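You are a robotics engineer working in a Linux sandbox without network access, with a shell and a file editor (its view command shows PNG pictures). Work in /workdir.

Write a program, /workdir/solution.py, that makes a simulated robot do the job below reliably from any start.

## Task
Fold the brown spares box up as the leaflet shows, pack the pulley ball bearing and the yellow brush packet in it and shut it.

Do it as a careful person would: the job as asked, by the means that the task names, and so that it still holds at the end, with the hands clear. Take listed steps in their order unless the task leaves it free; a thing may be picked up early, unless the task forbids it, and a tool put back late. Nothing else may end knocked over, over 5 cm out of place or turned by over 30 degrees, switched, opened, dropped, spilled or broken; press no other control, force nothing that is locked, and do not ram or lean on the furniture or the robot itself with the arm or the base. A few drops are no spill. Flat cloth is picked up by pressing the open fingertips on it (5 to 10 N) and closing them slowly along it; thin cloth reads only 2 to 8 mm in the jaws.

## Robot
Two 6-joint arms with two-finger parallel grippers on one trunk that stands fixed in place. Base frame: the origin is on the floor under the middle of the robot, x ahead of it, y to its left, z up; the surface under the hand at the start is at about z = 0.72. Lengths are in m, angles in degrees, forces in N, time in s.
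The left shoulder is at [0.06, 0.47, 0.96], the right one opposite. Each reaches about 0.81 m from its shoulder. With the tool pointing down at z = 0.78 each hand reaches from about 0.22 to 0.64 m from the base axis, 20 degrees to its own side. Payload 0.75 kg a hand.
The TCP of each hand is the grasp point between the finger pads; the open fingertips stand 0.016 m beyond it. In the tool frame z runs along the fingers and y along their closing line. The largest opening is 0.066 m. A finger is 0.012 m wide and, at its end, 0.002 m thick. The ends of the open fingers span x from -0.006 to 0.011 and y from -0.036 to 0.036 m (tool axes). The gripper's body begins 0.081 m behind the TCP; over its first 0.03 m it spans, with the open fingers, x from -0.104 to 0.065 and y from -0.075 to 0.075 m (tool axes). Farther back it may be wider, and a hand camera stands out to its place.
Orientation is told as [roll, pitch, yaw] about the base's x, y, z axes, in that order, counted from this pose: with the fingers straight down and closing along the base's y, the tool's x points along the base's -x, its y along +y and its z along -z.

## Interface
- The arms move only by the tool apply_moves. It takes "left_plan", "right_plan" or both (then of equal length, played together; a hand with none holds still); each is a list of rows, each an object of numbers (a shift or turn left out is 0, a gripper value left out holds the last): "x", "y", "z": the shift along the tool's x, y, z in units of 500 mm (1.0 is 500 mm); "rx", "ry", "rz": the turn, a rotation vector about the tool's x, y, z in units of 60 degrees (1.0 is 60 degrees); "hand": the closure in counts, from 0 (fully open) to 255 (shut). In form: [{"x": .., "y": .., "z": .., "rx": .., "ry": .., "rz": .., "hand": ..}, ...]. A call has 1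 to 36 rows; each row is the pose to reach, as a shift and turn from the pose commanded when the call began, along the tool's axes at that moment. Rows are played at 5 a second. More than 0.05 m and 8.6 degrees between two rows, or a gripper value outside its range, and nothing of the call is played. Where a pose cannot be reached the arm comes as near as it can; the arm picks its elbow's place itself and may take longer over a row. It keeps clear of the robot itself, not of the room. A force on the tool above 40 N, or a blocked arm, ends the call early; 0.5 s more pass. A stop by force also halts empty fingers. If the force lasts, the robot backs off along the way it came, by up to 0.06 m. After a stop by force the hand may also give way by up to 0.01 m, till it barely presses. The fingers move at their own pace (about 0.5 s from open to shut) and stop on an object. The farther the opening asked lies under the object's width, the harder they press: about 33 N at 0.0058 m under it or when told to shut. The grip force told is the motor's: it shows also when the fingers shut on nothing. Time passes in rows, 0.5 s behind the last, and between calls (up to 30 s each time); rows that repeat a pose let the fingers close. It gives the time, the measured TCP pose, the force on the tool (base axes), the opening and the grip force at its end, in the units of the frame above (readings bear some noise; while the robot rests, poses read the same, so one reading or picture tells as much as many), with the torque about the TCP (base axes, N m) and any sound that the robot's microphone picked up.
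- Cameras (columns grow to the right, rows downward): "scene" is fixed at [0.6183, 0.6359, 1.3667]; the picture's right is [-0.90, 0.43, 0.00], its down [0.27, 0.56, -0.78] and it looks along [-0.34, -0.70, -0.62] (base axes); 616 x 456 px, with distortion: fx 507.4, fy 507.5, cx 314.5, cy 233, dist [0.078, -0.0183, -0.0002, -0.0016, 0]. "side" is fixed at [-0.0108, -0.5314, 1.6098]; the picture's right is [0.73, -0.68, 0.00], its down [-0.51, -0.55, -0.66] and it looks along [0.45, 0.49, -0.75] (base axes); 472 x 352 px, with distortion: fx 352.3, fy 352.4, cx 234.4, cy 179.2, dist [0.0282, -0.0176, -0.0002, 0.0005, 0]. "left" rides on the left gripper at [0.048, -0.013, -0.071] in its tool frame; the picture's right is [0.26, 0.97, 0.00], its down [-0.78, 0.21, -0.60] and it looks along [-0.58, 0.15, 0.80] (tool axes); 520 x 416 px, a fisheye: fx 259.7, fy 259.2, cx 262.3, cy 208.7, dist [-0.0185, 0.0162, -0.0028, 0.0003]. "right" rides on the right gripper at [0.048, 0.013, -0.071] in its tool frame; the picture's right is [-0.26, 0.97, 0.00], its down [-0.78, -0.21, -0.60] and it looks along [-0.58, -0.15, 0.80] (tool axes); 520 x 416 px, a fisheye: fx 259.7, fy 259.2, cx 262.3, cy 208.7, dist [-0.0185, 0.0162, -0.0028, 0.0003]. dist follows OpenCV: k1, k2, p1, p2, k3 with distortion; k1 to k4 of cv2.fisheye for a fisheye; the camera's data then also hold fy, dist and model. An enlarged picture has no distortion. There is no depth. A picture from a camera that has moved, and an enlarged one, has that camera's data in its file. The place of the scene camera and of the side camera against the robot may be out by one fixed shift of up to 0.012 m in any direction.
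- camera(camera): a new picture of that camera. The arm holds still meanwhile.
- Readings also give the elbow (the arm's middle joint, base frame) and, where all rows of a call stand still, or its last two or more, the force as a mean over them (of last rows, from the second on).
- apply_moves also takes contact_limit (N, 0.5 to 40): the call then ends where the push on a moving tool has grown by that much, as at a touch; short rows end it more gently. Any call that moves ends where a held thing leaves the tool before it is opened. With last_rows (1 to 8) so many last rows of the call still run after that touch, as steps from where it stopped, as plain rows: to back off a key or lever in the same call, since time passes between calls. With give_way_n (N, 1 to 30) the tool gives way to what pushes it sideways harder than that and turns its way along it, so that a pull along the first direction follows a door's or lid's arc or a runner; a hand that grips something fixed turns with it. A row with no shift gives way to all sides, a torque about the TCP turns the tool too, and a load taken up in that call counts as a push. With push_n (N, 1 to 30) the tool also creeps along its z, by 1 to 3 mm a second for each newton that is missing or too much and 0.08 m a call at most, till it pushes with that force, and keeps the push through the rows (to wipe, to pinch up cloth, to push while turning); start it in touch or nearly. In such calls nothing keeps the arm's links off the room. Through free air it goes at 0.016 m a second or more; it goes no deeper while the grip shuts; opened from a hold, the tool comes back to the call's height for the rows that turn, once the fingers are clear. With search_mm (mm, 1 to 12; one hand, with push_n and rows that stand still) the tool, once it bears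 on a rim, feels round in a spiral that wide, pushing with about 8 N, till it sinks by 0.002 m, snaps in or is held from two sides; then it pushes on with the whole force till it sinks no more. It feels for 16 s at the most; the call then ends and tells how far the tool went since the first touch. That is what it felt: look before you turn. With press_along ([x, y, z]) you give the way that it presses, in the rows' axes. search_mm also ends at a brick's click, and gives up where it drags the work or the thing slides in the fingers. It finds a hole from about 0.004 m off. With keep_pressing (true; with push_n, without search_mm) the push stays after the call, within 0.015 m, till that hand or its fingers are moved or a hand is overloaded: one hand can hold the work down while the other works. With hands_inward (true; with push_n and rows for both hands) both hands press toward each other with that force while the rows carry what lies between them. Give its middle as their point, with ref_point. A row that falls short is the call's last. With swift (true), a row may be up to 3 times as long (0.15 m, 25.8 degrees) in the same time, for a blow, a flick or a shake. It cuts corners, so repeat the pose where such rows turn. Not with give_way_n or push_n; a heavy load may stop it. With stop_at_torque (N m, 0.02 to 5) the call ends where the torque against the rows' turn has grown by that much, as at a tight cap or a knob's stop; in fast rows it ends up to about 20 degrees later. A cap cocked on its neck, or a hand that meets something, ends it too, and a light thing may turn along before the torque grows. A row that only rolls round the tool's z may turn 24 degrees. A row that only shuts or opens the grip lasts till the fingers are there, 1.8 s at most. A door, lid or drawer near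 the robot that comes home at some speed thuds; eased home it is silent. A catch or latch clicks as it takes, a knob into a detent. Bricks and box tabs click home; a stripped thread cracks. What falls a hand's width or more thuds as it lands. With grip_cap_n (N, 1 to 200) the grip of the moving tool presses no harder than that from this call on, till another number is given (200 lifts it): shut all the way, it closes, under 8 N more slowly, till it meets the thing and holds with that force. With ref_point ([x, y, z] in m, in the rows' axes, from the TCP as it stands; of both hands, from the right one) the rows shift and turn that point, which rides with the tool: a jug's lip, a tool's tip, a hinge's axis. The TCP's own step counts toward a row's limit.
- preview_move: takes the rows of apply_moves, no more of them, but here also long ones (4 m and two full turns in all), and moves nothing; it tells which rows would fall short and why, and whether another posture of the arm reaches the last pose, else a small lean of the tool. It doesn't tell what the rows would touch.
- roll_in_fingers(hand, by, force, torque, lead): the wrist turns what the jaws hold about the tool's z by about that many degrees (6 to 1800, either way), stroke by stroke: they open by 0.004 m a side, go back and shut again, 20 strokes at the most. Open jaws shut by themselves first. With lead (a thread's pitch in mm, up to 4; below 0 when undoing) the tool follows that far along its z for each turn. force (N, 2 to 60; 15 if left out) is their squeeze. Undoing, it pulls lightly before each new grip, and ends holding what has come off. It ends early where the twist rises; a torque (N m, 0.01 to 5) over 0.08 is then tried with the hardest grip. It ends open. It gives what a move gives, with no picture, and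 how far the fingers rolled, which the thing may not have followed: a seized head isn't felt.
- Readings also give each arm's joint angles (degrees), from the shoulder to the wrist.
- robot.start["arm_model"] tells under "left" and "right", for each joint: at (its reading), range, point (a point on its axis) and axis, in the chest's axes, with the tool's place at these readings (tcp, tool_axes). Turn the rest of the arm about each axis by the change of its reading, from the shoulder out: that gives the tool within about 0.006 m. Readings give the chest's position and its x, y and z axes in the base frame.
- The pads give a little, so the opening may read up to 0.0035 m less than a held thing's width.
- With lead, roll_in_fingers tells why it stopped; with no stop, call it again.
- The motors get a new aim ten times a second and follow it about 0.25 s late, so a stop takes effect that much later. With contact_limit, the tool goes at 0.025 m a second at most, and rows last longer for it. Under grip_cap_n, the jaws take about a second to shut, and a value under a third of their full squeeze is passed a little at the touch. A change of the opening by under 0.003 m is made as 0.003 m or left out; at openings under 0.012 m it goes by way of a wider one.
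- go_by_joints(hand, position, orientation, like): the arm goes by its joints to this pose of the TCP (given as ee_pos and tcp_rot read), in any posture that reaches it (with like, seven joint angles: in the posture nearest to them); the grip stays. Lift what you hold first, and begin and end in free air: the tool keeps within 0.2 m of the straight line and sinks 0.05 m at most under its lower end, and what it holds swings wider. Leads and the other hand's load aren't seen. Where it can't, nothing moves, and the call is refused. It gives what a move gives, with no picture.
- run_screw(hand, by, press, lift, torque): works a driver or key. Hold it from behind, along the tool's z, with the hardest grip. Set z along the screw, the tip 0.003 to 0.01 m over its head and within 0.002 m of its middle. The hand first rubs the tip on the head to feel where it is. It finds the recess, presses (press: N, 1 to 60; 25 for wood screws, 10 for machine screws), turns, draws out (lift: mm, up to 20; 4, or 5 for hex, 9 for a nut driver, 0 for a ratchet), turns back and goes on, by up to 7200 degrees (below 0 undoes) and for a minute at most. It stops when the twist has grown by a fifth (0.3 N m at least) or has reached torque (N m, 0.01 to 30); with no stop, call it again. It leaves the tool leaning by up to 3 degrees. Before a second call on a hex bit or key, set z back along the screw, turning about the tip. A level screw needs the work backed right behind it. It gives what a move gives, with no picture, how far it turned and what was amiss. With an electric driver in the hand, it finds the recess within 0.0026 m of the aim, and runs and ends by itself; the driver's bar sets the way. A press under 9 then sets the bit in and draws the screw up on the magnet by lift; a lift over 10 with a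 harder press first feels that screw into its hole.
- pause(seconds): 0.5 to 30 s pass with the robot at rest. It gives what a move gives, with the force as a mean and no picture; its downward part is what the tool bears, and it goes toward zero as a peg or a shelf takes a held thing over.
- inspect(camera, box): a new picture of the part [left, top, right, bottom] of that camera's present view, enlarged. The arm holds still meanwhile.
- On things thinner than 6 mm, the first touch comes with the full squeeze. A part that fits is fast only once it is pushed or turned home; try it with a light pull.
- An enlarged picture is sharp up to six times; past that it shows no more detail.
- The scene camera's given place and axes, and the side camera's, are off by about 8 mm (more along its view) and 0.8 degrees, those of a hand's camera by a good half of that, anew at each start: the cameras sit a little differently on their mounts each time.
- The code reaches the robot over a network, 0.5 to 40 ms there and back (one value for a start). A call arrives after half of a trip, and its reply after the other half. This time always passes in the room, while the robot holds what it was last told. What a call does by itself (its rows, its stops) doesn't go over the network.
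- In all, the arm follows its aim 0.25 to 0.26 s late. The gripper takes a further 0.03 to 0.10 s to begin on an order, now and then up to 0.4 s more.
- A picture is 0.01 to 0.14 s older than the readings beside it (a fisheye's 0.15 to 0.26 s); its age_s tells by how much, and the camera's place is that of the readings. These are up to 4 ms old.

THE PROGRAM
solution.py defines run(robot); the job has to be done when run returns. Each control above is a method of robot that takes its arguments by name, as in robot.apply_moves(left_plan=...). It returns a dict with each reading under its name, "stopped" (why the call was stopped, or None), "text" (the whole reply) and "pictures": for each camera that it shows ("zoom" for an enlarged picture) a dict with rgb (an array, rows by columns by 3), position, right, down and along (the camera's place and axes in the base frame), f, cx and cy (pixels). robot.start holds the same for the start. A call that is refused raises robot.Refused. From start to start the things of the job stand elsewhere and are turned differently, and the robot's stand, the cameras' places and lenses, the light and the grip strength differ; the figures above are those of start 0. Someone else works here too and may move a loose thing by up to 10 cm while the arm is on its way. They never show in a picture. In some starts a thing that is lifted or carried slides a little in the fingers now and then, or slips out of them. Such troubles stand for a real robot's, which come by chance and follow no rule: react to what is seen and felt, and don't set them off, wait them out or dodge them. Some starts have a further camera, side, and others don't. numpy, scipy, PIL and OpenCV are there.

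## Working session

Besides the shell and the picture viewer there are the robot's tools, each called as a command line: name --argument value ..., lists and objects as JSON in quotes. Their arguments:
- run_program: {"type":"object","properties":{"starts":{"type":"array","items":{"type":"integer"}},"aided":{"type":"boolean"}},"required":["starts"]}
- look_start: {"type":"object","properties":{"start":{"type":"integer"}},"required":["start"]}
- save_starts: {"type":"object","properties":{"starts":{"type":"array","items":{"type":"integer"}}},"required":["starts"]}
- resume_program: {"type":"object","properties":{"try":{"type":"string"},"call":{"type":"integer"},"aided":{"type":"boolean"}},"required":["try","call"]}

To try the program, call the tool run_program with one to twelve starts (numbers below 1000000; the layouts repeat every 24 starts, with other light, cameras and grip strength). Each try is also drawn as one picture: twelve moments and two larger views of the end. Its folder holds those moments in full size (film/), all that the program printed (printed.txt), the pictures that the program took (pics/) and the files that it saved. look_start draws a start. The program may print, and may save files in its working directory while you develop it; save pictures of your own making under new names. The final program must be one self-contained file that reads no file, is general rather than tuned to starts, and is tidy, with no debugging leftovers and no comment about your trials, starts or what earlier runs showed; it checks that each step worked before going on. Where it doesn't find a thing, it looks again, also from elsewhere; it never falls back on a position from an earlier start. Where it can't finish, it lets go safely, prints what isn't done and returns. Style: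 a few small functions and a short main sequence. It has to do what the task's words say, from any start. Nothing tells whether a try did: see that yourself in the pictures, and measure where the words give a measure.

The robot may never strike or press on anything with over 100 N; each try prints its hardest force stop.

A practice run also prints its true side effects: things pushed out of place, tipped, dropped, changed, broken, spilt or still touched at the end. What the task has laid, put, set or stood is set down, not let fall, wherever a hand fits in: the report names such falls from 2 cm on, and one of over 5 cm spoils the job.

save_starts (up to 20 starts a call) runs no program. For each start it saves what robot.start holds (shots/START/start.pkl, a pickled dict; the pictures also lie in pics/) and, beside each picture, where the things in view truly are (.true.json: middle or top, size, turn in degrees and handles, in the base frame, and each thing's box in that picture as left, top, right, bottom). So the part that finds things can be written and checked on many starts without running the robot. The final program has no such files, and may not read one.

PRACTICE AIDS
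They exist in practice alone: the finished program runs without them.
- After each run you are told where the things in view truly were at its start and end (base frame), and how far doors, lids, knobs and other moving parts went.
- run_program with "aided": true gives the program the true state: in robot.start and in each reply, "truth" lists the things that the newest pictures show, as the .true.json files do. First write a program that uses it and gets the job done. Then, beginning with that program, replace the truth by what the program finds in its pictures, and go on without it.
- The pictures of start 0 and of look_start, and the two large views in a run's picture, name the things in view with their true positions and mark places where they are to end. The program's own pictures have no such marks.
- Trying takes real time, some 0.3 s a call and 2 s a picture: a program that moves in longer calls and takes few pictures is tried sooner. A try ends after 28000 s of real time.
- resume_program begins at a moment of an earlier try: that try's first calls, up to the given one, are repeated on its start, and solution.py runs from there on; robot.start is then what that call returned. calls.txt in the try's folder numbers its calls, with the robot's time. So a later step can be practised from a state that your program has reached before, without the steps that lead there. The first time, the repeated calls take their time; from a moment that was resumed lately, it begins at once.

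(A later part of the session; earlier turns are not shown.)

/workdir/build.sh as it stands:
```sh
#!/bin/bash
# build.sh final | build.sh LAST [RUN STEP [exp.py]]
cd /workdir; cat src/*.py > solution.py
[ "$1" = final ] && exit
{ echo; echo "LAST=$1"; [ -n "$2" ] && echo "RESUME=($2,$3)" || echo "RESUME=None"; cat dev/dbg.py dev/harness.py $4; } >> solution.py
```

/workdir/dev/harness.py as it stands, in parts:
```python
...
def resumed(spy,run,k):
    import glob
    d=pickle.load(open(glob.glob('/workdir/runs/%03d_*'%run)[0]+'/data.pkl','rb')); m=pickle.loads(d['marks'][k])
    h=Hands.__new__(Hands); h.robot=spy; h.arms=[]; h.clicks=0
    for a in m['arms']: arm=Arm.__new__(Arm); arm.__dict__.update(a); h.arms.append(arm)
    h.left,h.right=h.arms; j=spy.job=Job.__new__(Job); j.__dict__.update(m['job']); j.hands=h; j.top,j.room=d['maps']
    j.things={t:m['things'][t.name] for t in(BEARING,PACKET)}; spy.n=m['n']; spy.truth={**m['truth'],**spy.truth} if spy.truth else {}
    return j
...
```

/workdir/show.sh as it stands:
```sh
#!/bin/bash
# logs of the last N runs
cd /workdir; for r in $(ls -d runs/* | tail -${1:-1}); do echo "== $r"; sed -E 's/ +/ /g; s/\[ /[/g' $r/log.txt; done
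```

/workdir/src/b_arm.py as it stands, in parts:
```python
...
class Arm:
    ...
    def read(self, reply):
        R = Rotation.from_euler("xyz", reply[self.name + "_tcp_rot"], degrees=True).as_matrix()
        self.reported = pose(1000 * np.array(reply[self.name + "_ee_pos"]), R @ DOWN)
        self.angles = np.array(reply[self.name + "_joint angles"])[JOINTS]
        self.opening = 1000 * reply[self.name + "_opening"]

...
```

```bash
cd /workdir; cat src/f_card.py src/g_lid.py
```

```text
# ---------------------------------------------------------------- handling the card

# crease: (u, v, outward heading); width: from there to the free edge; hold: (u, v, lean) of the other hand;
# bend: how far it is bent so that it springs back to rest; dwell: seconds for the crease to set
Fold = namedtuple("Fold", "worker spin lean crease width hold bend dwell rest")
FOLDS = {"left side": Fold("left", 0, 40, (0, 81.5, 90), 39.1, (0, 0, 40), 142, 8, 87),
         "right side": Fold("right", 180, 40, (0, -81.5, -90), 39.1, (0, 0, 40), 142, 8, 87),
         "front": Fold("right", 180, 40, (-61.5, 0, 180), 82.5, (10, 0, 40), 105, 3, 39),
         "flap": Fold("left", 0, 25, (213.5, 5, 0), 31, (124, -25, 28), 100, 0, 49),
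         "left wing": Fold("left", 0, 25, (168, 77, 90), 31.6, (160, -20, 32), 154, 8, 97),
         "right wing": Fold("right", 0, 25, (168, -77, -90), 31.6, (160, 40, 30), 154, 8, 97)}
WALL = 39.1
LID = 112.9
EAR_BEND = 150


def pressing_pose(box, point, towards, lean):
    """Shut fingertips on flat card at a point of the box, the hand leaning towards a heading."""
    height = 2.5 + 7 * np.sin(np.radians(lean))
    return fingertip_at(apply(box, [*point, height]), leaning(towards, lean, 90))


def press(hands, poses, force):
    hands.play({arm: arm.line(up(T, 8)) + arm.line(T, step=3) + arm.line(T, -force * Z, least=3)
                for arm, T in poses.items()})


def let_go(hands, *arms):
    hands.play({arm: arm.line(T := arm.goal, least=2) + arm.line(up(T, 6), step=3) + arm.line(up(T, 50))
                for arm in arms})


def pinch(hands, arm, grasp):
    """Go down over upright card and shut the fingers on it."""
    hands.move(arm, grasp, step=10)
    hands.grip(arm, 0)
    check_pinch(arm)


def check_pinch(arm):
    if not 0.6 < arm.opening < 6:
        raise Trouble(f"the {arm.name} hand has no hold of the card")


class Stroke:
    """One fingertip moving in the upright plane across a crease: x outwards from the crease, z up."""

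    def __init__(self, hands, arm, frame, spin, lean, opening, outer=True):
        self.hands, self.arm, self.frame, self.lean, self.opening = hands, arm, frame, lean, opening
        self.R, self.finger = leaning(0, lean, spin), 1 if (spin == 0) == outer else -1

    def at(self, x, z):
        return self.frame @ fingertip_at(np.array([x, 0, z]), self.R, self.finger, self.opening)

    def tip(self):
        return apply(inv(self.frame) @ self.arm.pose, FINGERTIP + self.finger * self.opening / 2 * Y)[::2]

    def line(self, x, z, fx=0, fz=0, **pace):
        return self.arm.line(self.at(x, z), self.frame[:3, :3] @ [fx, 0, fz], **pace)

    def go(self, *steps, **pace):
        """Each step is (x, z) or (x, z, force along x, force along z); a pressing other hand braces against it."""
        holder = self.hands.other(self.arm)
        commands = {self.arm: [], holder: []}
        for step in steps:
            commands[self.arm] += (rows := self.line(*step, **pace))
            brace = holder.force[2] * Z - self.arm.force * (0.5, 0.5, 0) * (holder.force[2] < 0)
            commands[holder] += holder.line(holder.goal, brace, least=len(rows))
        self.hands.play(commands)

    def rub_up(self, width, radius, end):
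        """Press on the cut edge of card that lies on the table and take it up along an arc to the angle end.

        Its crease then keeps enough of a bend for a finger to get under it. Tells whether the edge came along."""
        self.go((width + 5, 10))
        self.go((width + 4, 0), (width + 4, 0, 0, -4), step=3, least=2)
        table = self.tip()[1]
        self.go((width, table, -8, -3), least=5)
        pivot, lift = self.tip() - (radius, 0), 0
        for angle in np.arange(6, end + 14, 6.2):
            aim = np.add(arc(radius, angle), (pivot[0], table))
            push = min(8 / np.cos(np.radians(angle)), 10 if angle < 45 else 8.5)
            self.go((*aim, *np.add(arc(-push, angle), arc(lift, angle + 90))), least=3)
            x, z = self.tip() - pivot
            if np.hypot(x, z) < radius - 5 or np.degrees(np.arctan2(z, x)) > end:
                break
            lift += np.clip((0.7 if angle < 45 else 0.15) * np.dot(aim - self.tip(), arc(1, angle + 90)), -2, 2)
        here = self.tip()
        self.go(here + (0, 1), here + arc(10, angle) + (0, 2), (width + 12, here[1] + 8), least=2)
        return z > 0.75 * arc(radius, end)[1]

    def push_over(self, width, end, dwell):
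        """From behind a panel's raised edge, bend it to the angle end and keep it there while the crease sets."""
        def behind(angle):
            x, z = np.subtract(arc(width, angle), arc(9, max(90 - self.lean, angle))) + arc(HALF, angle - 90)
            return x, max(z + HALF, 6 if angle < 90 else 0)

        angles = np.linspace(800 / width, end, int(end * width / 250))
        self.arm.jaws = self.opening
        self.go((width + 12, 22), least=3)
        self.go((width + 3, 6), step=5)
        self.go(*[(*behind(a), *np.add(arc(min(4, 150 / width), a + 90), arc(-3 * (a < 55), a))) for a in angles])
        self.hands.wait(dwell)
        self.go(*[behind(a) for a in angles[::-2] if a > 30], (width + 10, 25), (width + 20, 70))


def fold_panel(job, name):
    """Hold the blank down with one hand; with the other, lift a panel's edge and bend the panel over."""
    hands, fold, angle = job.hands, FOLDS[name], job.angles.get(name, 0)
    worker = getattr(hands, fold.worker)
    holder = hands.other(worker)
    frame = job.box @ pose([*fold.crease[:2], 0], rot(Z, fold.crease[2]))
    steep = Stroke(hands, worker, frame, fold.spin, 15, 40)
    held = pressing_pose(job.box, fold.hold[:2], heading(frame) + 180, fold.hold[2])
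    job.arrive({holder: up(held, 55), worker: steep.at(fold.width + 20, 60)}, (0, steep.opening))
    press(hands, {holder: held}, 20)
    radius, end = (fold.width - WALL, 68) if name == "front" else (fold.width, 35)
    if angle < 14 and not any(steep.rub_up(fold.width, radius, end) for _ in range(3)):
        raise Trouble(f"the edge of the {name} does not come up")
    bend = min(168, fold.bend + (fold.rest - angle) / 0.6) if angle > fold.rest - 20 else fold.bend
    Stroke(hands, worker, frame, fold.spin, fold.lean, 50).push_over(fold.width, bend, fold.dwell)
    let_go(hands, holder)
    job.angles[name] = fold.rest


def fold_ear(job, ear):
    """Pinch an ear of a raised side and turn it about its crease."""
    def on_panel(name, angles):
        return job.box @ panel_frames(angles)[list(PANELS).index(name)]

    hands, (side, (u, _), *_) = job.hands, PANELS[ear]
    worker, holder = (hands.left, hands.right) if u > 0 else (hands.right, hands.left)
    turns, options = np.linspace(job.angles[ear], EAR_BEND, 26), []
    for spin in (0, 180):
        point = np.array([u + 34 * np.sign(u), PANELS[side][1][1], 26])
        grasp = inv(on_panel(side, {side: 90})) @ job.box @ fingertip_at(point, leaning(90, 0, spin))
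        options.append((worker, [on_panel(ear, {side: 86, ear: a}) @ grasp for a in turns]))
    path = job.easiest(options)[1]
    held = pressing_pose(job.box, (-85 * np.sign(u), 0), 90 * holder.side, 35)
    job.arrive({holder: up(held, 55), worker: up(path[0], 45)}, (0, 36))
    press(hands, {holder: held}, 12)
    pinch(hands, worker, path[0])
    hands.move(worker, path, turn=7.5)
    check_pinch(worker)
    hands.wait(10)
    hands.move(worker, [T for T, a in zip(path, turns) if a > 85][::-1], turn=7.5)
    hands.grip(worker, 24)
    let_go(hands, worker, holder)
    job.angles[ear] = 89


def roll_wall(job, _):
    """Roll the inner wall over the ears with one finger, squeeze it home and rock it till its tabs click in."""
    hands, worker, holder = job.hands, job.hands.right, job.hands.left
    stroke = Stroke(hands, worker, job.box @ pose([-61.5, 0, 0], rot(Z, 180)), 180, 0, 50, outer=False)
    held = pressing_pose(job.box, (45, 0), heading(job.box), 40)
    job.arrive({holder: up(held, 55), worker: stroke.at(85, 100)}, (0, stroke.opening))
    press(hands, {holder: held}, 15)
    stroke.go((85, 40), step=10)
    clicks = hands.clicks
    stroke.go((40, 56, -3, 0), (15, 64, -4, 0), (-5, 66, -4, 0), (-20, 62, -4, -2), (-33, 52, -3, -3),
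              (-37, 42, -1, -4), (-37, 31, 0, -4), (-33, 21, 0, -3), step=5)
    for opening, z in ((36, 19), (28, 13), (22, 10), (16, 8), (12, 8)):
        worker.jaws, stroke.opening = opening * (opening > 12), opening
        stroke.go((2 - opening, z), least=5)
    squeezing, foot = worker.goal, apply(stroke.frame, [-4, 0, 8])
    for rock in (8, -6, 11, -9, 14):
        hands.move(worker, [about(foot, stroke.frame[:3, 1], rock) @ squeezing, squeezing], turn=2)
        if hands.clicks >= clicks + 2:
            break
    job.locked = hands.clicks > clicks or job.locked and worker.opening < 11.5
    hands.grip(worker, 30)
    let_go(hands, worker, holder)
    job.angles.update(front=89, rim=80, inner=99)


def slide_blank(job, goal):
    """Slide the flat blank under the fingertips of both hands."""
    hands, turn = job.hands, np.clip(gap(job.box, goal)[5], -85, 85)
    goal = on_table(*goal[:2, 3], heading(job.box) + turn)
    across = np.array(arc(103, 90 - heading(job.box) - turn / 2))
    paths = {arm: [pressing_pose(B, (20, 0) + arm.side * across, 90 * arm.side, 25) for B in between(job.box, goal, 30)]
             for arm in hands.arms}
    job.arrive({arm: up(path[0], 40) for arm, path in paths.items()}, (0, 0))
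    press(hands, {arm: path[0] for arm, path in paths.items()}, 8)
    hands.play({arm: [row for a, b in zip(path, path[1:]) for row in arm.line(b, 5 * unit(gap(a, b)[:3]) - 8 * Z)]
                for arm, path in paths.items()})
    let_go(hands, *hands.arms)
    job.box = goal


def shift_box(job, goal):
    """Slide the box by one of its raised sides."""
    hands, options = job.hands, []
    for side, v in (("left side", 82), ("right side", -82)):
        for lean in (0, 18, -18) if job.angles.get(side, 0) > 70 else ():
            for spin in (90, -90):
                grasp = fingertip_at(np.array([1.7 * lean, v, 22]), leaning(0, lean, spin))
                options += [(arm, [B @ grasp for B in between(job.box, goal, 5)]) for arm in hands.arms]
    arm, path = job.easiest(options)
    job.arrive({arm: up(path[0], 45)}, [36])
    pinch(hands, arm, path[0])
    hands.move(arm, path, step=10, turn=4)
    hands.grip(arm, 30)
    let_go(hands, arm)
    job.box = goal


def bring_box(job, place):
    for _ in range(3):
        if apart(job.box, place) < 18 and abs(gap(job.box, place)[5]) < 7:
            return
        has_side = max(job.angles.get(side, 0) for side in ("left side", "right side")) > 70
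        (shift_box if has_side else slide_blank)(job, place)
        job.look()


# ---------------------------------------------------------------- the lid
# Points are (outwards, up) from the crease between floor and back wall.

def on_lid(back, lid, along, out):
    return np.add(arc(WALL, back), arc(along, back + lid)) + arc(out, back + lid - 90) + (0, HALF)


def on_flap(lid, flap, along, out):
    return on_lid(90, lid, LID, 0) + arc(along, 90 + lid + flap) + arc(out, lid + flap)


def hold_tray(job, left_goal):
    """Bring the open left hand to a pose, and hold the tray down by its right side with the other."""
    hands = job.hands
    grasp = job.box @ fingertip_at(np.array([-30, -82, 27]), leaning(180, 40, 90))
    job.arrive({hands.right: up(grasp, 50), hands.left: left_goal}, (30, WIDE))
    pinch(hands, hands.right, grasp)
    hands.move(hands.right, grasp, -12 * Z, least=3)


def release_tray(hands):
    grasp = hands.right.goal
    hands.move(hands.right, grasp, least=2)
    hands.grip(hands.right, 24)
    hands.move(hands.right, grasp @ pose(-60 * Z), step=10)


def raise_lid(job, _):
    """Lift the lid by its leaning flap, far enough for it to keep standing off the table."""
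    hands = job.hands
    stroke = Stroke(hands, hands.left, job.box @ pose([61.5, 0, 0]), 0, 40, WIDE)
    hold_tray(job, stroke.at(190, 70))
    stroke.go((180, 20), (168, 8), (160, 8), step=6)
    stroke.go(*[(*on_lid(back, lid, 115, 4), *arc(1.5, back + lid + 80))
                for back, lid in ((3, 2), (8, 6), (18, 12), (34, 20), (50, 28), (66, 36), (80, 42))], step=8)
    hands.wait(1)
    stroke.go(on_lid(60, 32, 115, 4), on_lid(45, 22, 115, 4), on_lid(36, 16, 135, 20), step=10)
    release_tray(hands)
    job.angles.update(back=30, lid=23)


def claw_lid(job, frame):
    """Push the lid over with the left hand's upper finger till its lower one backs the upright back wall."""
    def clear_of_table(back, lid, out):
        along = next((s for s in range(56, 112, 4) if on_lid(back, lid, s, out)[1] > 56), 112)
        return on_lid(back, lid, along, out)

    back, lid = job.angles["back"], job.angles["lid"]
    stroke = Stroke(job.hands, job.hands.left, frame, 0, 40, WIDE, outer=False)
    hold_tray(job, stroke.at(*on_lid(back, lid, 150, 30)))
    stroke.go(on_lid(back, lid, 110, 30), clear_of_table(back, lid, 15), step=12)
    early = [(back + 4, lid + 2), (max(66, back + 8), min(lid + 6, 42)), (82, min(lid + 10, 42)), (90, 34), (90, 42)]
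    for back, lid in early:
        stroke.go((*clear_of_table(back, lid, 3.5), *arc(3, back + lid + 85)), step=6)
    release_tray(job.hands)
    for lid in (50, 58):
        stroke.go((*on_lid(90, lid, 56, 3.5), *arc(2.5, 175 + lid)), step=6)


def shut_lid(job, _):
    """Close the lid with the left hand while the right one squeezes the flap in behind the front wall."""
    def claw(lid):
        """The left hand's lower finger, with the hand tilted so that the upper one keeps the lid at this angle."""
        c, s = arc(1, lid)
        return Stroke(hands, hands.left, frame, 0, np.degrees(np.arccos((3 * c - 13.6 * s - 2.5) / WIDE)) - lid, WIDE)

    hands, frame, flap = job.hands, job.box @ pose([61.5, 0, 0]), np.clip(job.angles["flap"], 40, 75)
    left, right, backing = hands.left, hands.right, (3, 27)
    claw_lid(job, frame)
    hook = Stroke(hands, right, frame, 0, -35, 0)
    hands.move(right, right.goal @ pose(-60 * Z))
    right.jaws = 0
    hands.move(right, [hook.at(-170, 125), hook.at(*on_flap(58, flap, 26, 25))])
    hands.play({right: hook.line(*on_flap(58, flap, 22, 3), step=6), left: claw(58).line(*backing, -2, -1)})
    extra = 0
    for lid, flap in ((60, flap + 13), (64, max(78, flap + 15)), (68, 92), (71, 102), (73, 102), (76, 100)):
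        point = on_flap(lid, flap, 22 if lid < 74 else 19, 3)
        for _ in range(2):
            fx, fz = arc((flap - 30) / 11 / np.sin(np.radians(flap)) + extra, lid - 90)
            hands.play({right: hook.line(*point, fx, fz, least=4), left: claw(lid).line(*backing, -fx, -2, least=4)})
            short = point[0] - backing[0] - (hook.tip() - claw(lid).tip())[0]
            extra += np.clip(short / 4, -1.5, 1.5)
            if abs(short) < 2:
                break
    hands.play({right: right.line([hook.at(*point + (-4, 2)), hook.at(*point + (-30, 30))], least=3),
                left: claw(80).line(*backing, -1, -5, least=4)})
    for lid, force in ((85, 7), (89, 9), (92, 12)):
        hands.play({left: claw(lid).line(*backing, -1, -force, least=4)})
        if apply(left.pose, FINGERTIP - WIDE / 2 * Y)[2] < TABLE + WALL + 3.5:
            break
    hands.wait(3)
    hands.play({left: left.line(left.goal, least=3) + claw(lid).line(9, 35, step=3) + claw(lid).line(12, 90)})
    job.angles.update(back=88, lid=92, flap=86)
```

```bash
cd /workdir; cat src/h_things.py src/i_main.py
```

```text
# ---------------------------------------------------------------- the things to pack

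GRIP_HEIGHT = 5      # of the fingertips above a held thing's foot
OVER_WALLS = 49


def carry_path(job, thing, goal):
    """Poses of a thing on its way to a goal: close above the table, and higher only where it must be."""
    tall = [apply(T, PACKET_FACES[:1]) for other, T in job.things.items() if other != thing]
    room = distance_to(sum(filled(polygons) for polygons in tall + [blank_shape(job.box, {})] * job.locked))
    begin = job.things[thing]
    path = [up(T, TABLE - T[2, 3] + (OVER_WALLS if read_map(room, T[:3, 3]) < 65 else 9))
            for T in between(begin, goal, 2 + int(apart(begin, goal) / 15))]
    return [up(begin, 5), *path, up(goal, 8)]


def carry(job, thing, goal):
    """Pick a thing up and set it down at a goal, turned whichever way suits the arm."""
    hands, seen = job.hands, job.things[thing]
    options = []
    for lean in (0, 20, -20):
        for grip in thing.grips:
            hold = fingertip_at(GRIP_HEIGHT * Z, leaning(grip, lean, 90))
            for turn in (0, 50, -50) if thing is PACKET else (0,):
                end = pose(goal, rot(Z, heading(seen) + turn))
                poses = [T @ hold for T in (up(seen, 70), *between(seen, end, 3))]
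                options += [(arm, poses, hold, end) for arm in hands.arms if arm.side * seen[1, 3] > -120]
    arm, poses, hold, end = job.easiest(options)
    job.arrive({arm: poses[0]}, [WIDE])
    if not job.spot(thing, [sorted_out(hands.picture(arm))]) or apart(seen, job.things[thing]) > 25:
        raise Trouble(f"the {thing.name} is no longer where it was")
    hands.move(arm, [up(job.things[thing], 35) @ hold, job.things[thing] @ hold], step=10)
    hands.grip(arm, 0, cap=20)
    for poses, step in ((carry_path(job, thing, end), 15), ([end], 3)):
        if abs(arm.opening - thing.width) > 6:
            raise Trouble(f"the {thing.name} is not in the hand")
        hands.move(arm, [T @ hold for T in poses], step=step, carrying=True)
    hands.grip(arm, min(WIDE, arm.opening + 12))
    let_go(hands, arm)
    job.things[thing] = end


def work_room(job):
    """A map of the distance to all the table that the blank will pass over."""
    places = [job.box] + [step.place for step in STEPS if step.place is not None]
    passed = [blank_shape(B, {}) for a, b in zip(places, places[1:]) if a is not b for B in between(a, b, 8)]
    return distance_to(filled(np.concatenate(passed)))


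def is_aside(job, thing):
    return read_map(work_room(job), job.things[thing][:3, 3]) > 90


def set_aside(job, thing):
    """Put a thing on the nearest free spot that the folding does not need."""
    free = (work_room(job) > 110) & (distance_to(job.top) < -50) & (job.room > 90) & (abs(GRID[..., 0] - 420) < 140)
    for other, T in job.things.items():
        free &= other == thing or np.linalg.norm(GRID - T[:3, 3], axis=2) > 110
    if not free.any():
        raise Trouble("there is no free spot on the table")
    carry(job, thing, GRID[free][np.linalg.norm(GRID[free] - job.things[thing][:3, 3], axis=1).argmin()])


def is_packed(job, thing):
    u, v, _ = (inv(job.box) @ job.things[thing])[:3, 3]
    return -14 < u < 34 and abs(v) < 46


def pack(job, thing):
    carry(job, thing, apply(job.box, [*thing.slot, 2]))


# ---------------------------------------------------------------- the job

def is_folded(job, name):
    return job.angles.get(name, 0) > {"flap": 32, "left wing": 89, "right wing": 89}.get(name, 79)


def is_bent(job, _):
    """The front wall's free edge stands high enough to be rolled over."""
    return blank_shape(np.eye(4), job.angles)[list(PANELS).index("inner"), :, 2].max() > 48


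def is_rolled(job, _):
    return job.locked and job.angles["front"] > 78 and job.angles["rim"] + job.angles["inner"] > 140


def is_raised(job, _):
    return job.angles.get("back", 0) + job.angles.get("lid", 0) > 38


def is_shut(job, _):
    return job.angles["back"] > 78 and job.angles["back"] + job.angles["lid"] > 171


# place: where the box stands for the step; creases: those that the step may move
Step = namedtuple("Step", "what place act done subject creases", defaults=[()])
SIDES_PLACE, EARS_PLACE, FRONT_PLACE = on_table(320, 10, 0), on_table(385, 0, 90), on_table(335, 20, 90)
FLAP_PLACE, WINGS_PLACE, LID_PLACE = on_table(335, -25, 85), on_table(275, 80, -12), on_table(305, 0, 80)
STEPS = [
    *[Step(f"set the {thing.name} aside", None, set_aside, is_aside, thing) for thing in (BEARING, PACKET)],
    *[Step(f"fold up the {s} side", SIDES_PLACE, fold_panel, is_folded, f"{s} side",
           (f"{s} side", f"{s} front ear", f"{s} back ear")) for s in ("left", "right")],
    *[Step(f"fold in the {s} {end} ear", place, fold_ear, is_folded, f"{s} {end} ear", (f"{s} {end} ear",))
      for s, place in (("left", EARS_PLACE), ("right", FRONT_PLACE)) for end in ("front", "back")],
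    Step("fold up the front wall", FRONT_PLACE, fold_panel, is_bent, "front", ("front", "rim", "inner")),
    Step("roll the inner wall in", FRONT_PLACE, roll_wall, is_rolled, "inner", ("front", "rim", "inner")),
    Step("fold up the flap", FLAP_PLACE, fold_panel, is_folded, "flap", ("flap",)),
    *[Step(f"fold up the {s} wing", WINGS_PLACE, fold_panel, is_folded, f"{s} wing", (f"{s} wing",))
      for s in ("right", "left")],
    *[Step(f"pack the {thing.name}", WINGS_PLACE, pack, is_packed, thing) for thing in (BEARING, PACKET)],
    Step("raise the lid", LID_PLACE, raise_lid, is_raised, "lid", ("back", "lid")),
    Step("shut the lid", LID_PLACE, shut_lid, is_shut, "lid", ("back", "lid", "flap"))]


def tried(job, action):
    """Whether an action ran to its end; if not, the hands have backed off."""
    try:
        action()
        return True
    except (Trouble, job.hands.robot.Refused) as trouble:
        print("Trouble:", trouble)
        job.hands.back_off()
        return False


def accomplish(job, step):
    """Do a step and look at what came of it, again if need be; tells whether it is done."""
    def act():
        if step.place is not None:
            bring_box(job, step.place)
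        step.act(job, step.subject)

    def check():
        if step.place is not None:
            job.look(step.creases)
        if isinstance(step.subject, Thing):
            job.find(step.subject)

    for _ in range(5):
        if step.done(job, step.subject):
            return True
        tried(job, act)
        if not (tried(job, check) or tried(job, check)):
            return False
    return step.done(job, step.subject)


def run(robot):
    job, todo = Job(robot), list(STEPS)
    if tried(job, job.survey) or tried(job, job.survey):
        while todo and accomplish(job, todo[0]):
            del todo[0]
    tried(job, lambda: job.arrive({}))
    print("Not done: " + ", ".join(step.what for step in todo) if todo else "The box is folded, packed and shut.")
```

```bash
cd /workdir; python - <<'E'
import re
s=open('dev/harness.py').read()
s=s.replace("glob.glob('/workdir/runs/%03d_*'%run)[0]","glob.glob('/workdir/runs/%s*'%run)[0]")
open('dev/harness.py','w').write(s)
s=open('build.sh').read()
s=s.replace('RESUME=($2,$3)',"RESUME=('$2',$3)")
open('build.sh','w').write(s)
E
cat dev/off.py dev/dbg.py; sed -i 's/.get(name, 79)/.get(name, 76)/' src/i_main.py; ./build.sh 99
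```

```text
import sys,glob,os,pickle,json,time
for f in sorted(glob.glob('/workdir/src/*.py'))+['/workdir/dev/dbg.py']: exec(compile(open(f).read(),f,'exec'))
def rundir(n=-1): return sorted(glob.glob('/workdir/runs/*'))[n] if n<0 else glob.glob('/workdir/runs/%03d_*'%n)[0]
def load(n=-1):
    """data of a run, with its arms (d['arms']) and usable pictures"""
    d=pickle.load(open(rundir(n)+'/data.pkl','rb')); d['marks']={k:pickle.loads(m) for k,m in d['marks'].items()}; d['arms']={}
    for a in d['marks']['end']['arms']: arm=d['arms'][a['name']]=Arm.__new__(Arm); arm.__dict__.update(a)
    for p in d['pics']: p['rgb']=cv2.imdecode(p['rgb'],1); p['arm']=d['arms'][p['arm']]
    return d
def start(s): return pickle.load(open(f'/workdir/shots/{s}/start.pkl','rb'))
def sheet(ims,cols=3,w=600,out='/tmp/m.png'):
    ims=[cv2.resize(i,(w,int(w*i.shape[0]/i.shape[1])),interpolation=cv2.INTER_AREA if i.shape[1]>w else cv2.INTER_CUBIC) for i in ims]; h=max(i.shape[0] for i in ims)
    M=np.zeros((h*((len(ims)+cols-1)//cols),w*cols,3),'u1')
    for k,i in enumerate(ims): M[k//cols*h:k//cols*h+i.shape[0],k%cols*w:k%cols*w+w]=i
    cv2.imwrite(out,M[...,::-1])
def overlay(p,box,ang,k=2):
    im=cv2.resize(p['rgb'],None,fx=k,fy=k,interpolation=cv2.INTER_CUBIC); F=box@panel_frames(ang)
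    for u in project(p,p['arm'].eye(p['readings']),placed(F[OWNER],SPOTS)): cv2.circle(im,tuple(((u+.5)*k).astype(int).clip(-9999,9999).tolist()),1,(255,255,255),-1)
    return im
def trace(d,first,last,names='lr',keys=()):
    """fingertip middle (actual, goal) in the true box frame per call"""
    for e in d['log']:
        if first<=e['n']<=last and 'left_opening' in e:
            B=on_table(*e['truth'][0]) if 'truth' in e else np.eye(4); out=[]
            for a in d['arms'].values():
                if a.name[0] in names: a.read(e); out+=[a.name[0],apply(inv(B)@a.pose,FINGERTIP).round().astype(int),apply(inv(B)@e['goal'][a.name][0],FINGERTIP).round().astype(int),'F',(B[:3,:3].T@e[a.name+'_force']).round().astype(int),'op%.0f'%a.opening]
            print(e['n'],*out,*([e['truth'][0].round().astype(int),'tilt',e['truth'][2],[round(e['truth'][1][k]) for k in keys]] if 'truth' in e else []))
import pickle, json, time, contextlib, traceback
np.set_printoptions(suppress=True,linewidth=200)
TRUTHNAME={'front':'front wall','rim':'wall top','inner':'inner wall','back':'back wall','lid':'lid','flap':'lid flap'}
for w in('left ','right '): TRUTHNAME.update({w+'side':w+'side',w+'front ear':w+'front ear',w+'back ear':w+'back ear',w+'wing':w+'lid wing'})
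THINGNAME={'bearing':'pulley ball bearing','packet':'yellow brush packet'}
def short(n): return ''.join(w[0] for w in n.split()).upper() if ' ' in n else n
def truth_box(tr):
    b=tr['brown spares box']; return on_table(b['centre'][0]*1000,b['centre'][1]*1000,b['yaw']+90),{n:tr[t]['now'] for n,t in TRUTHNAME.items() if t in tr}
def xyh(B): return np.r_[B[:2,3],rotvec(B[:3,:3])[2]].round(1)
```

run_program --starts '[3,1,21,14]' --aided true

```text
start 3: the program ran to its end; ended at 998 s after 498 calls; force stops 1, the hardest at 40 N; side effects: none; picture: runs/057_start3/film.png
truly, at the start (base frame, m): brown spares box middle [0.324, -0.033, 0.721], turned -92.0 degrees; pulley ball bearing middle [0.393, 0.183, 0.731], turned 169.0 degrees; brown spares box inside top [0.325, -0.033, 0.723], turned -92.0 degrees; yellow brush packet middle [0.416, -0.233, 0.731], turned -55.0 degrees; brown spares box right back ear middle [0.401, -0.136, 0.721], turned to 0.0 degrees (shut 90.0, open 0.0); brown spares box right side middle [0.32, -0.134, 0.721], turned to 0.0 degrees (shut 90.0, open 0.0); brown spares box right lid wing middle [0.48, -0.129, 0.721], turned to 0.0 degrees (shut 90.0, open 0.0); brown spares box left side middle [0.327, 0.068, 0.721], turned to 0.0 degrees (shut 90.0, open 0.0); brown spares box right front ear middle [0.238, -0.131, 0.721], turned to -0.0 degrees (shut 90.0, open 0.0); brown spares box left back ear middle [0.407, 0.065, 0.721], turned to 0.0 degrees (shut 90.0, open 0.0); brown spares box back wall middle [0.405, -0.035, 0.721], turned to -0.0 degrees (shut 90.0, open 0.0); brown spares box left front ear middle [0.244, 0.071, 0.721], turned to -0.0 degrees (shut 90.0, open 0.0); brown spares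 box lid middle [0.481, -0.038, 0.721], turned to -0.0 degrees (shut 90.0, open 0.0); brown spares box left lid wing middle [0.486, 0.053, 0.721], turned to 0.0 degrees (shut 90.0, open 0.0); brown spares box front wall middle [0.242, -0.03, 0.721], turned to -0.0 degrees (shut 90.0, open 0.0); brown spares box wall top middle [0.219, -0.03, 0.721], turned to -0.0 degrees (shut 90.0, open 0.0)
truly, at the end (base frame, m): brown spares box middle [0.311, 0.0, 0.721], turned -15.0 degrees; pulley ball bearing middle [0.284, 0.02, 0.734], turned -104.0 degrees; brown spares box inside top [0.311, 0.002, 0.723], turned -15.0 degrees; yellow brush packet middle [0.338, 0.0, 0.734], turned 32.0 degrees; brown spares box lid flap middle [0.324, 0.048, 0.875], turned to 13.5 degrees (shut 90.0, open 0.0); brown spares box lid middle [0.329, 0.069, 0.807], turned to 52.3 degrees (shut 90.0, open 0.0); brown spares box left lid wing middle [0.253, 0.075, 0.806], turned to 95.8 degrees (shut 90.0, open 0.0); leaflet middle [0.635, -0.406, 0.853], turned -93.0 degrees; brown spares box right lid wing middle [0.398, 0.036, 0.806], turned to 97.8 degrees (shut 90.0, open 0.0); brown spares box right front ear middle [0.351, -0.071, 0.741], turned to 89.5 degrees (shut 90.0, open 0.0); brown spares box wall top middle [0.296, -0.056, 0.76], turned to 94.2 degrees (shut 90.0, open 0.0); brown spares box back wall middle [0.33, 0.072, 0.737], turned to 52.4 degrees (shut 90.0, open 0.0); brown spares box left back ear middle [0.269, 0.073, 0.741], turned to 88.0 degrees (shut 90.0, open 0.0); brown spares box front wall middle [0.295, -0.059, 0.741], turned to 89.3 degrees (shut 90.0, open 0.0); brown spares box inner wall middle [0.297, -0.052, 0.741], turned to 84.7 degrees (shut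 90.0, open 0.0); brown spares box right back ear middle [0.383, 0.042, 0.741], turned to 89.0 degrees (shut 90.0, open 0.0)
truly, parts that move: brown spares box right back ear turns from 90 (shut) to 0 (open) degrees: 0 at the start, -27.9 to 149.6 on the way, 89 at the end; brown spares box right side turns from 90 (shut) to 0 (open) degrees: 0 at the start, -0.1 to 146.4 on the way, 90.5 at the end; brown spares box right lid wing turns from 90 (shut) to 0 (open) degrees: 0 at the start, 0 to 165.8 on the way, 97.8 at the end; brown spares box left side turns from 90 (shut) to 0 (open) degrees: 0 at the start, -0.1 to 146.2 on the way, 89.5 at the end; brown spares box right front ear turns from 90 (shut) to 0 (open) degrees: -0 at the start, -27.9 to 151.1 on the way, 89.5 at the end; brown spares box left back ear turns from 90 (shut) to 0 (open) degrees: 0 at the start, -27.9 to 150.3 on the way, 88 at the end; brown spares box back wall turns from 90 (shut) to 0 (open) degrees: -0 at the start, -0.2 to 90.7 on the way, 52.4 at the end; brown spares box left front ear turns from 90 (shut) to 0 (open) degrees: -0 at the start, -27.9 to 150.3 on the way, 89.5 at the end

start 1: the program ran to its end; ended at 754 s after 358 calls; force stops 5, the hardest at 52 N; side effects: none; picture: runs/057_start1/film.png
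truly, at the start (base frame, m): brown spares box middle [0.364, -0.024, 0.721], turned -83.0 degrees; pulley ball bearing middle [0.324, 0.164, 0.731], turned -160.0 degrees; brown spares box inside top [0.365, -0.024, 0.723], turned -83.0 degrees; yellow brush packet middle [0.423, -0.178, 0.731], turned 115.0 degrees; brown spares box left back ear middle [0.431, 0.086, 0.721], turned to 0.0 degrees (shut 90.0, open 0.0); brown spares box left side middle [0.351, 0.076, 0.721], turned to 0.0 degrees (shut 90.0, open 0.0); brown spares box right front ear middle [0.295, -0.134, 0.721], turned to -0.0 degrees (shut 90.0, open 0.0); brown spares box right side middle [0.376, -0.124, 0.721], turned to 0.0 degrees (shut 90.0, open 0.0); brown spares box left front ear middle [0.269, 0.066, 0.721], turned to -0.0 degrees (shut 90.0, open 0.0); brown spares box left lid wing middle [0.51, 0.087, 0.721], turned to 0.0 degrees (shut 90.0, open 0.0); brown spares box front wall middle [0.283, -0.034, 0.721], turned to -0.0 degrees (shut 90.0, open 0.0); brown spares box wall top middle [0.26, -0.037, 0.721], turned to -0.0 degrees (shut 90.0, open 0.0); brown spares box inner wall middle [0.238, -0.04, 0.721], turned to 0.0 degrees (shut 90.0, open 0.0); brown spares box right back ear middle [0.456, -0.114, 0.721], turned to 0.0 degrees (shut 90.0, open 0.0); brown spares box back wall middle [0.444, -0.014, 0.721], turned to -0.0 degrees (shut 90.0, open 0.0); brown spares box lid middle [0.52, -0.004, 0.721], turned to -0.0 degrees (shut 90.0, open 0.0)
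truly, at the end (base frame, m): brown spares box middle [0.336, 0.011, 0.722], turned 1.0 degrees; pulley ball bearing middle [0.324, 0.375, 0.731], turned -161.0 degrees; brown spares box inside top [0.336, 0.013, 0.723], turned 1.0 degrees; yellow brush packet middle [0.474, -0.257, 0.731], turned 65.0 degrees; brown spares box lid flap middle [0.331, 0.24, 0.722], turned to 0.3 degrees (shut 90.0, open 0.0); brown spares box lid middle [0.333, 0.169, 0.722], turned to 0.0 degrees (shut 90.0, open 0.0); brown spares box right lid wing middle [0.424, 0.173, 0.722], turned to 0.1 degrees (shut 90.0, open 0.0); brown spares box left lid wing middle [0.241, 0.169, 0.722], turned to 0.1 degrees (shut 90.0, open 0.0); brown spares box inner wall middle [0.338, -0.071, 0.767], turned to 71.0 degrees (shut 90.0, open 0.0); brown spares box wall top middle [0.338, -0.082, 0.75], turned to 20.0 degrees (shut 90.0, open 0.0); brown spares box back wall middle [0.334, 0.093, 0.721], turned to -0.0 degrees (shut 90.0, open 0.0); brown spares box right back ear middle [0.396, 0.072, 0.743], turned to 88.6 degrees (shut 90.0, open 0.0); brown spares box left back ear middle [0.274, 0.069, 0.743], turned to 87.6 degrees (shut 90.0, open 0.0); brown spares box front wall middle [0.338, -0.065, 0.734], turned to 40.1 degrees (shut 90.0, open 0.0); brown spares box right front ear middle [0.397, -0.046, 0.743], turned to 89.4 degrees (shut 90.0, open 0.0); brown spares box left front ear middle [0.278, -0.048, 0.743], turned to 88.9 degrees (shut 90.0, open 0.0)
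truly, parts that move: brown spares box left back ear turns from 90 (shut) to 0 (open) degrees: 0 at the start, -18 to 150.4 on the way, 87.6 at the end; brown spares box left side turns from 90 (shut) to 0 (open) degrees: 0 at the start, 0 to 142.3 on the way, 84.3 at the end; brown spares box right front ear turns from 90 (shut) to 0 (open) degrees: -0 at the start, -19.3 to 150.2 on the way, 89.4 at the end; brown spares box right side turns from 90 (shut) to 0 (open) degrees: 0 at the start, -0.1 to 142.8 on the way, 84.6 at the end; brown spares box left front ear turns from 90 (shut) to 0 (open) degrees: -0 at the start, -18 to 149.3 on the way, 88.9 at the end; brown spares box left lid wing turns from 90 (shut) to 0 (open) degrees: 0 at the start, 0 to 0.1 on the way, 0.1 at the end; brown spares box front wall turns from 90 (shut) to 0 (open) degrees: -0 at the start, -0.1 to 91.6 on the way, 40.1 at the end; brown spares box wall top turns from 90 (shut) to 0 (open) degrees: -0 at the start, -0 to 49.6 on the way, 20 at the end

start 21: the program ran to its end; ended at 716 s after 363 calls; force stops 2, the hardest at 41 N; side effects: none; picture: runs/057_start21/film.png
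truly, at the start (base frame, m): brown spares box middle [0.377, 0.069, 0.721], turned -61.0 degrees; pulley ball bearing middle [0.311, 0.265, 0.731], turned -132.0 degrees; brown spares box inside top [0.379, 0.07, 0.723], turned -61.0 degrees; yellow brush packet middle [0.549, -0.236, 0.731], turned -103.0 degrees; brown spares box left back ear middle [0.399, 0.196, 0.721], turned to 0.0 degrees (shut 90.0, open 0.0); brown spares box left side middle [0.328, 0.158, 0.721], turned to 0.0 degrees (shut 90.0, open 0.0); brown spares box left lid wing middle [0.473, 0.226, 0.721], turned to 0.0 degrees (shut 90.0, open 0.0); brown spares box back wall middle [0.448, 0.108, 0.721], turned to -0.0 degrees (shut 90.0, open 0.0); brown spares box left front ear middle [0.256, 0.118, 0.721], turned to -0.0 degrees (shut 90.0, open 0.0); brown spares box lid middle [0.515, 0.144, 0.721], turned to -0.0 degrees (shut 90.0, open 0.0); brown spares box front wall middle [0.306, 0.03, 0.721], turned to -0.0 degrees (shut 90.0, open 0.0); brown spares box wall top middle [0.286, 0.019, 0.721], turned to -0.0 degrees (shut 90.0, open 0.0); brown spares box lid flap middle [0.578, 0.179, 0.721], turned to 0.0 degrees (shut 90.0, open 0.0); brown spares box right back ear middle [0.496, 0.019, 0.721], turned to 0.0 degrees (shut 90.0, open 0.0); brown spares box inner wall middle [0.266, 0.008, 0.721], turned to 0.0 degrees (shut 90.0, open 0.0); brown spares box right side middle [0.426, -0.02, 0.721], turned to 0.0 degrees (shut 90.0, open 0.0)
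truly, at the end (base frame, m): brown spares box middle [0.316, 0.034, 0.721], turned -2.0 degrees; pulley ball bearing middle [0.311, 0.372, 0.731], turned -133.0 degrees; brown spares box inside top [0.317, 0.035, 0.723], turned -2.0 degrees; yellow brush packet middle [0.549, -0.236, 0.731], turned -103.0 degrees; brown spares box lid flap middle [0.326, 0.262, 0.721], turned to -0.0 degrees (shut 90.0, open 0.0); brown spares box lid middle [0.323, 0.191, 0.722], turned to -0.0 degrees (shut 90.0, open 0.0); brown spares box right lid wing middle [0.414, 0.189, 0.722], turned to 0.0 degrees (shut 90.0, open 0.0); brown spares box left lid wing middle [0.232, 0.197, 0.722], turned to 0.0 degrees (shut 90.0, open 0.0); brown spares box right back ear middle [0.38, 0.092, 0.742], turned to 82.0 degrees (shut 90.0, open 0.0); brown spares box back wall middle [0.32, 0.115, 0.722], turned to 0.0 degrees (shut 90.0, open 0.0); brown spares box left back ear middle [0.258, 0.096, 0.743], turned to 86.8 degrees (shut 90.0, open 0.0); brown spares box inner wall middle [0.311, -0.087, 0.737], turned to 32.3 degrees (shut 90.0, open 0.0); brown spares box wall top middle [0.312, -0.07, 0.723], turned to 11.0 degrees (shut 90.0, open 0.0); brown spares box right side middle [0.399, 0.03, 0.741], turned to 85.6 degrees (shut 90.0, open 0.0); brown spares box front wall middle [0.313, -0.047, 0.722], turned to 0.7 degrees (shut 90.0, open 0.0); brown spares box right front ear middle [0.373, -0.027, 0.743], turned to 89.3 degrees (shut 90.0, open 0.0)
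truly, parts that move: brown spares box left back ear turns from 90 (shut) to 0 (open) degrees: 0 at the start, -22.5 to 150.3 on the way, 86.8 at the end; brown spares box left side turns from 90 (shut) to 0 (open) degrees: 0 at the start, 0 to 144 on the way, 84.8 at the end; brown spares box left lid wing turns from 90 (shut) to 0 (open) degrees: 0 at the start, 0 to 0 on the way, 0 at the end; brown spares box back wall turns from 90 (shut) to 0 (open) degrees: -0 at the start, -0.1 to 0.5 on the way, 0 at the end; brown spares box left front ear turns from 90 (shut) to 0 (open) degrees: -0 at the start, -22.5 to 150.2 on the way, 88.7 at the end; brown spares box lid turns from 90 (shut) to 0 (open) degrees: -0 at the start, -0.3 to 0.3 on the way, -0 at the end; brown spares box front wall turns from 90 (shut) to 0 (open) degrees: -0 at the start, -0.3 to 4.7 on the way, 0.7 at the end; brown spares box wall top turns from 90 (shut) to 0 (open) degrees: -0 at the start, -0 to 25.5 on the way, 11 at the end

start 14: the program ran to its end; ended at 181 s after 99 calls; force stops 0; side effects: none; picture: runs/057_start14/film.png
truly, at the start (base frame, m): brown spares box middle [0.354, -0.036, 0.721], turned -110.0 degrees; pulley ball bearing middle [0.239, 0.162, 0.731], turned 176.0 degrees; brown spares box inside top [0.356, -0.036, 0.723], turned -110.0 degrees; yellow brush packet middle [0.413, -0.212, 0.731], turned 42.0 degrees; brown spares box left front ear middle [0.31, 0.087, 0.721], turned to -0.0 degrees (shut 90.0, open 0.0); brown spares box left side middle [0.388, 0.06, 0.721], turned to 0.0 degrees (shut 90.0, open 0.0); brown spares box front wall middle [0.278, -0.008, 0.721], turned to -0.0 degrees (shut 90.0, open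 0.0); brown spares box wall top middle [0.256, -0.001, 0.721], turned to -0.0 degrees (shut 90.0, open 0.0); brown spares box inner wall middle [0.235, 0.007, 0.721], turned to 0.0 degrees (shut 90.0, open 0.0); brown spares box left back ear middle [0.464, 0.032, 0.721], turned to 0.0 degrees (shut 90.0, open 0.0); brown spares box right back ear middle [0.396, -0.158, 0.721], turned to 0.0 degrees (shut 90.0, open 0.0); brown spares box right side middle [0.32, -0.131, 0.721], turned to 0.0 degrees (shut 90.0, open 0.0); brown spares box back wall middle [0.431, -0.063, 0.721], turned to -0.0 degrees (shut 90.0, open 0.0); brown spares box right lid wing middle [0.474, -0.175, 0.721], turned to 0.0 degrees (shut 90.0, open 0.0); brown spares box right front ear middle [0.243, -0.103, 0.721], turned to -0.0 degrees (shut 90.0, open 0.0); brown spares box lid middle [0.502, -0.089, 0.721], turned to -0.0 degrees (shut 90.0, open 0.0)
truly, at the end (base frame, m): brown spares box middle [0.354, -0.036, 0.721], turned -110.0 degrees; pulley ball bearing middle [0.239, 0.162, 0.731], turned 176.0 degrees; brown spares box inside top [0.356, -0.036, 0.723], turned -110.0 degrees; yellow brush packet middle [0.413, -0.212, 0.731], turned 42.0 degrees; brown spares box right back ear middle [0.396, -0.158, 0.721], turned to 0.0 degrees (shut 90.0, open 0.0); brown spares box right lid wing middle [0.474, -0.175, 0.721], turned to 0.0 degrees (shut 90.0, open 0.0); brown spares box right side middle [0.32, -0.131, 0.721], turned to 0.0 degrees (shut 90.0, open 0.0); brown spares box left front ear middle [0.31, 0.087, 0.721], turned to -0.0 degrees (shut 90.0, open 0.0); brown spares box right front ear middle [0.243, -0.103, 0.721], turned to -0.0 degrees (shut 90.0, open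 0.0); leaflet middle [0.696, -0.347, 0.853], turned -106.0 degrees; brown spares box left side middle [0.388, 0.06, 0.721], turned to 0.0 degrees (shut 90.0, open 0.0); brown spares box back wall middle [0.431, -0.063, 0.721], turned to -0.0 degrees (shut 90.0, open 0.0); brown spares box lid middle [0.502, -0.089, 0.721], turned to -0.0 degrees (shut 90.0, open 0.0); brown spares box lid flap middle [0.57, -0.113, 0.721], turned to 0.0 degrees (shut 90.0, open 0.0); brown spares box left back ear middle [0.464, 0.032, 0.721], turned to 0.0 degrees (shut 90.0, open 0.0); brown spares box front wall middle [0.278, -0.008, 0.721], turned to -0.0 degrees (shut 90.0, open 0.0)
truly, parts that move: brown spares box left front ear turns from 90 (shut) to 0 (open) degrees: -0 at the start, -0 to -0 on the way, -0 at the end; brown spares box left side turns from 90 (shut) to 0 (open) degrees: 0 at the start, 0 to 0 on the way, 0 at the end; brown spares box front wall turns from 90 (shut) to 0 (open) degrees: -0 at the start, -0 to -0 on the way, -0 at the end; brown spares box wall top turns from 90 (shut) to 0 (open) degrees: -0 at the start, -0 to -0 on the way, -0 at the end; brown spares box inner wall turns from 90 (shut) to 0 (open) degrees: 0 at the start, 0 to 0 on the way, 0 at the end; brown spares box left back ear turns from 90 (shut) to 0 (open) degrees: 0 at the start, 0 to 0 on the way, 0 at the end; brown spares box right back ear turns from 90 (shut) to 0 (open) degrees: 0 at the start, 0 to 0 on the way, 0 at the end; brown spares box right side turns from 90 (shut) to 0 (open) degrees: 0 at the start, 0 to 0 on the way, 0 at the end
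```

```bash
cd /workdir; ls -d runs/* | tail -4; ./show.sh 4 | wc
```

```text
runs/057_start1
runs/057_start14
runs/057_start21
runs/057_start3
    180    2315   12244
```

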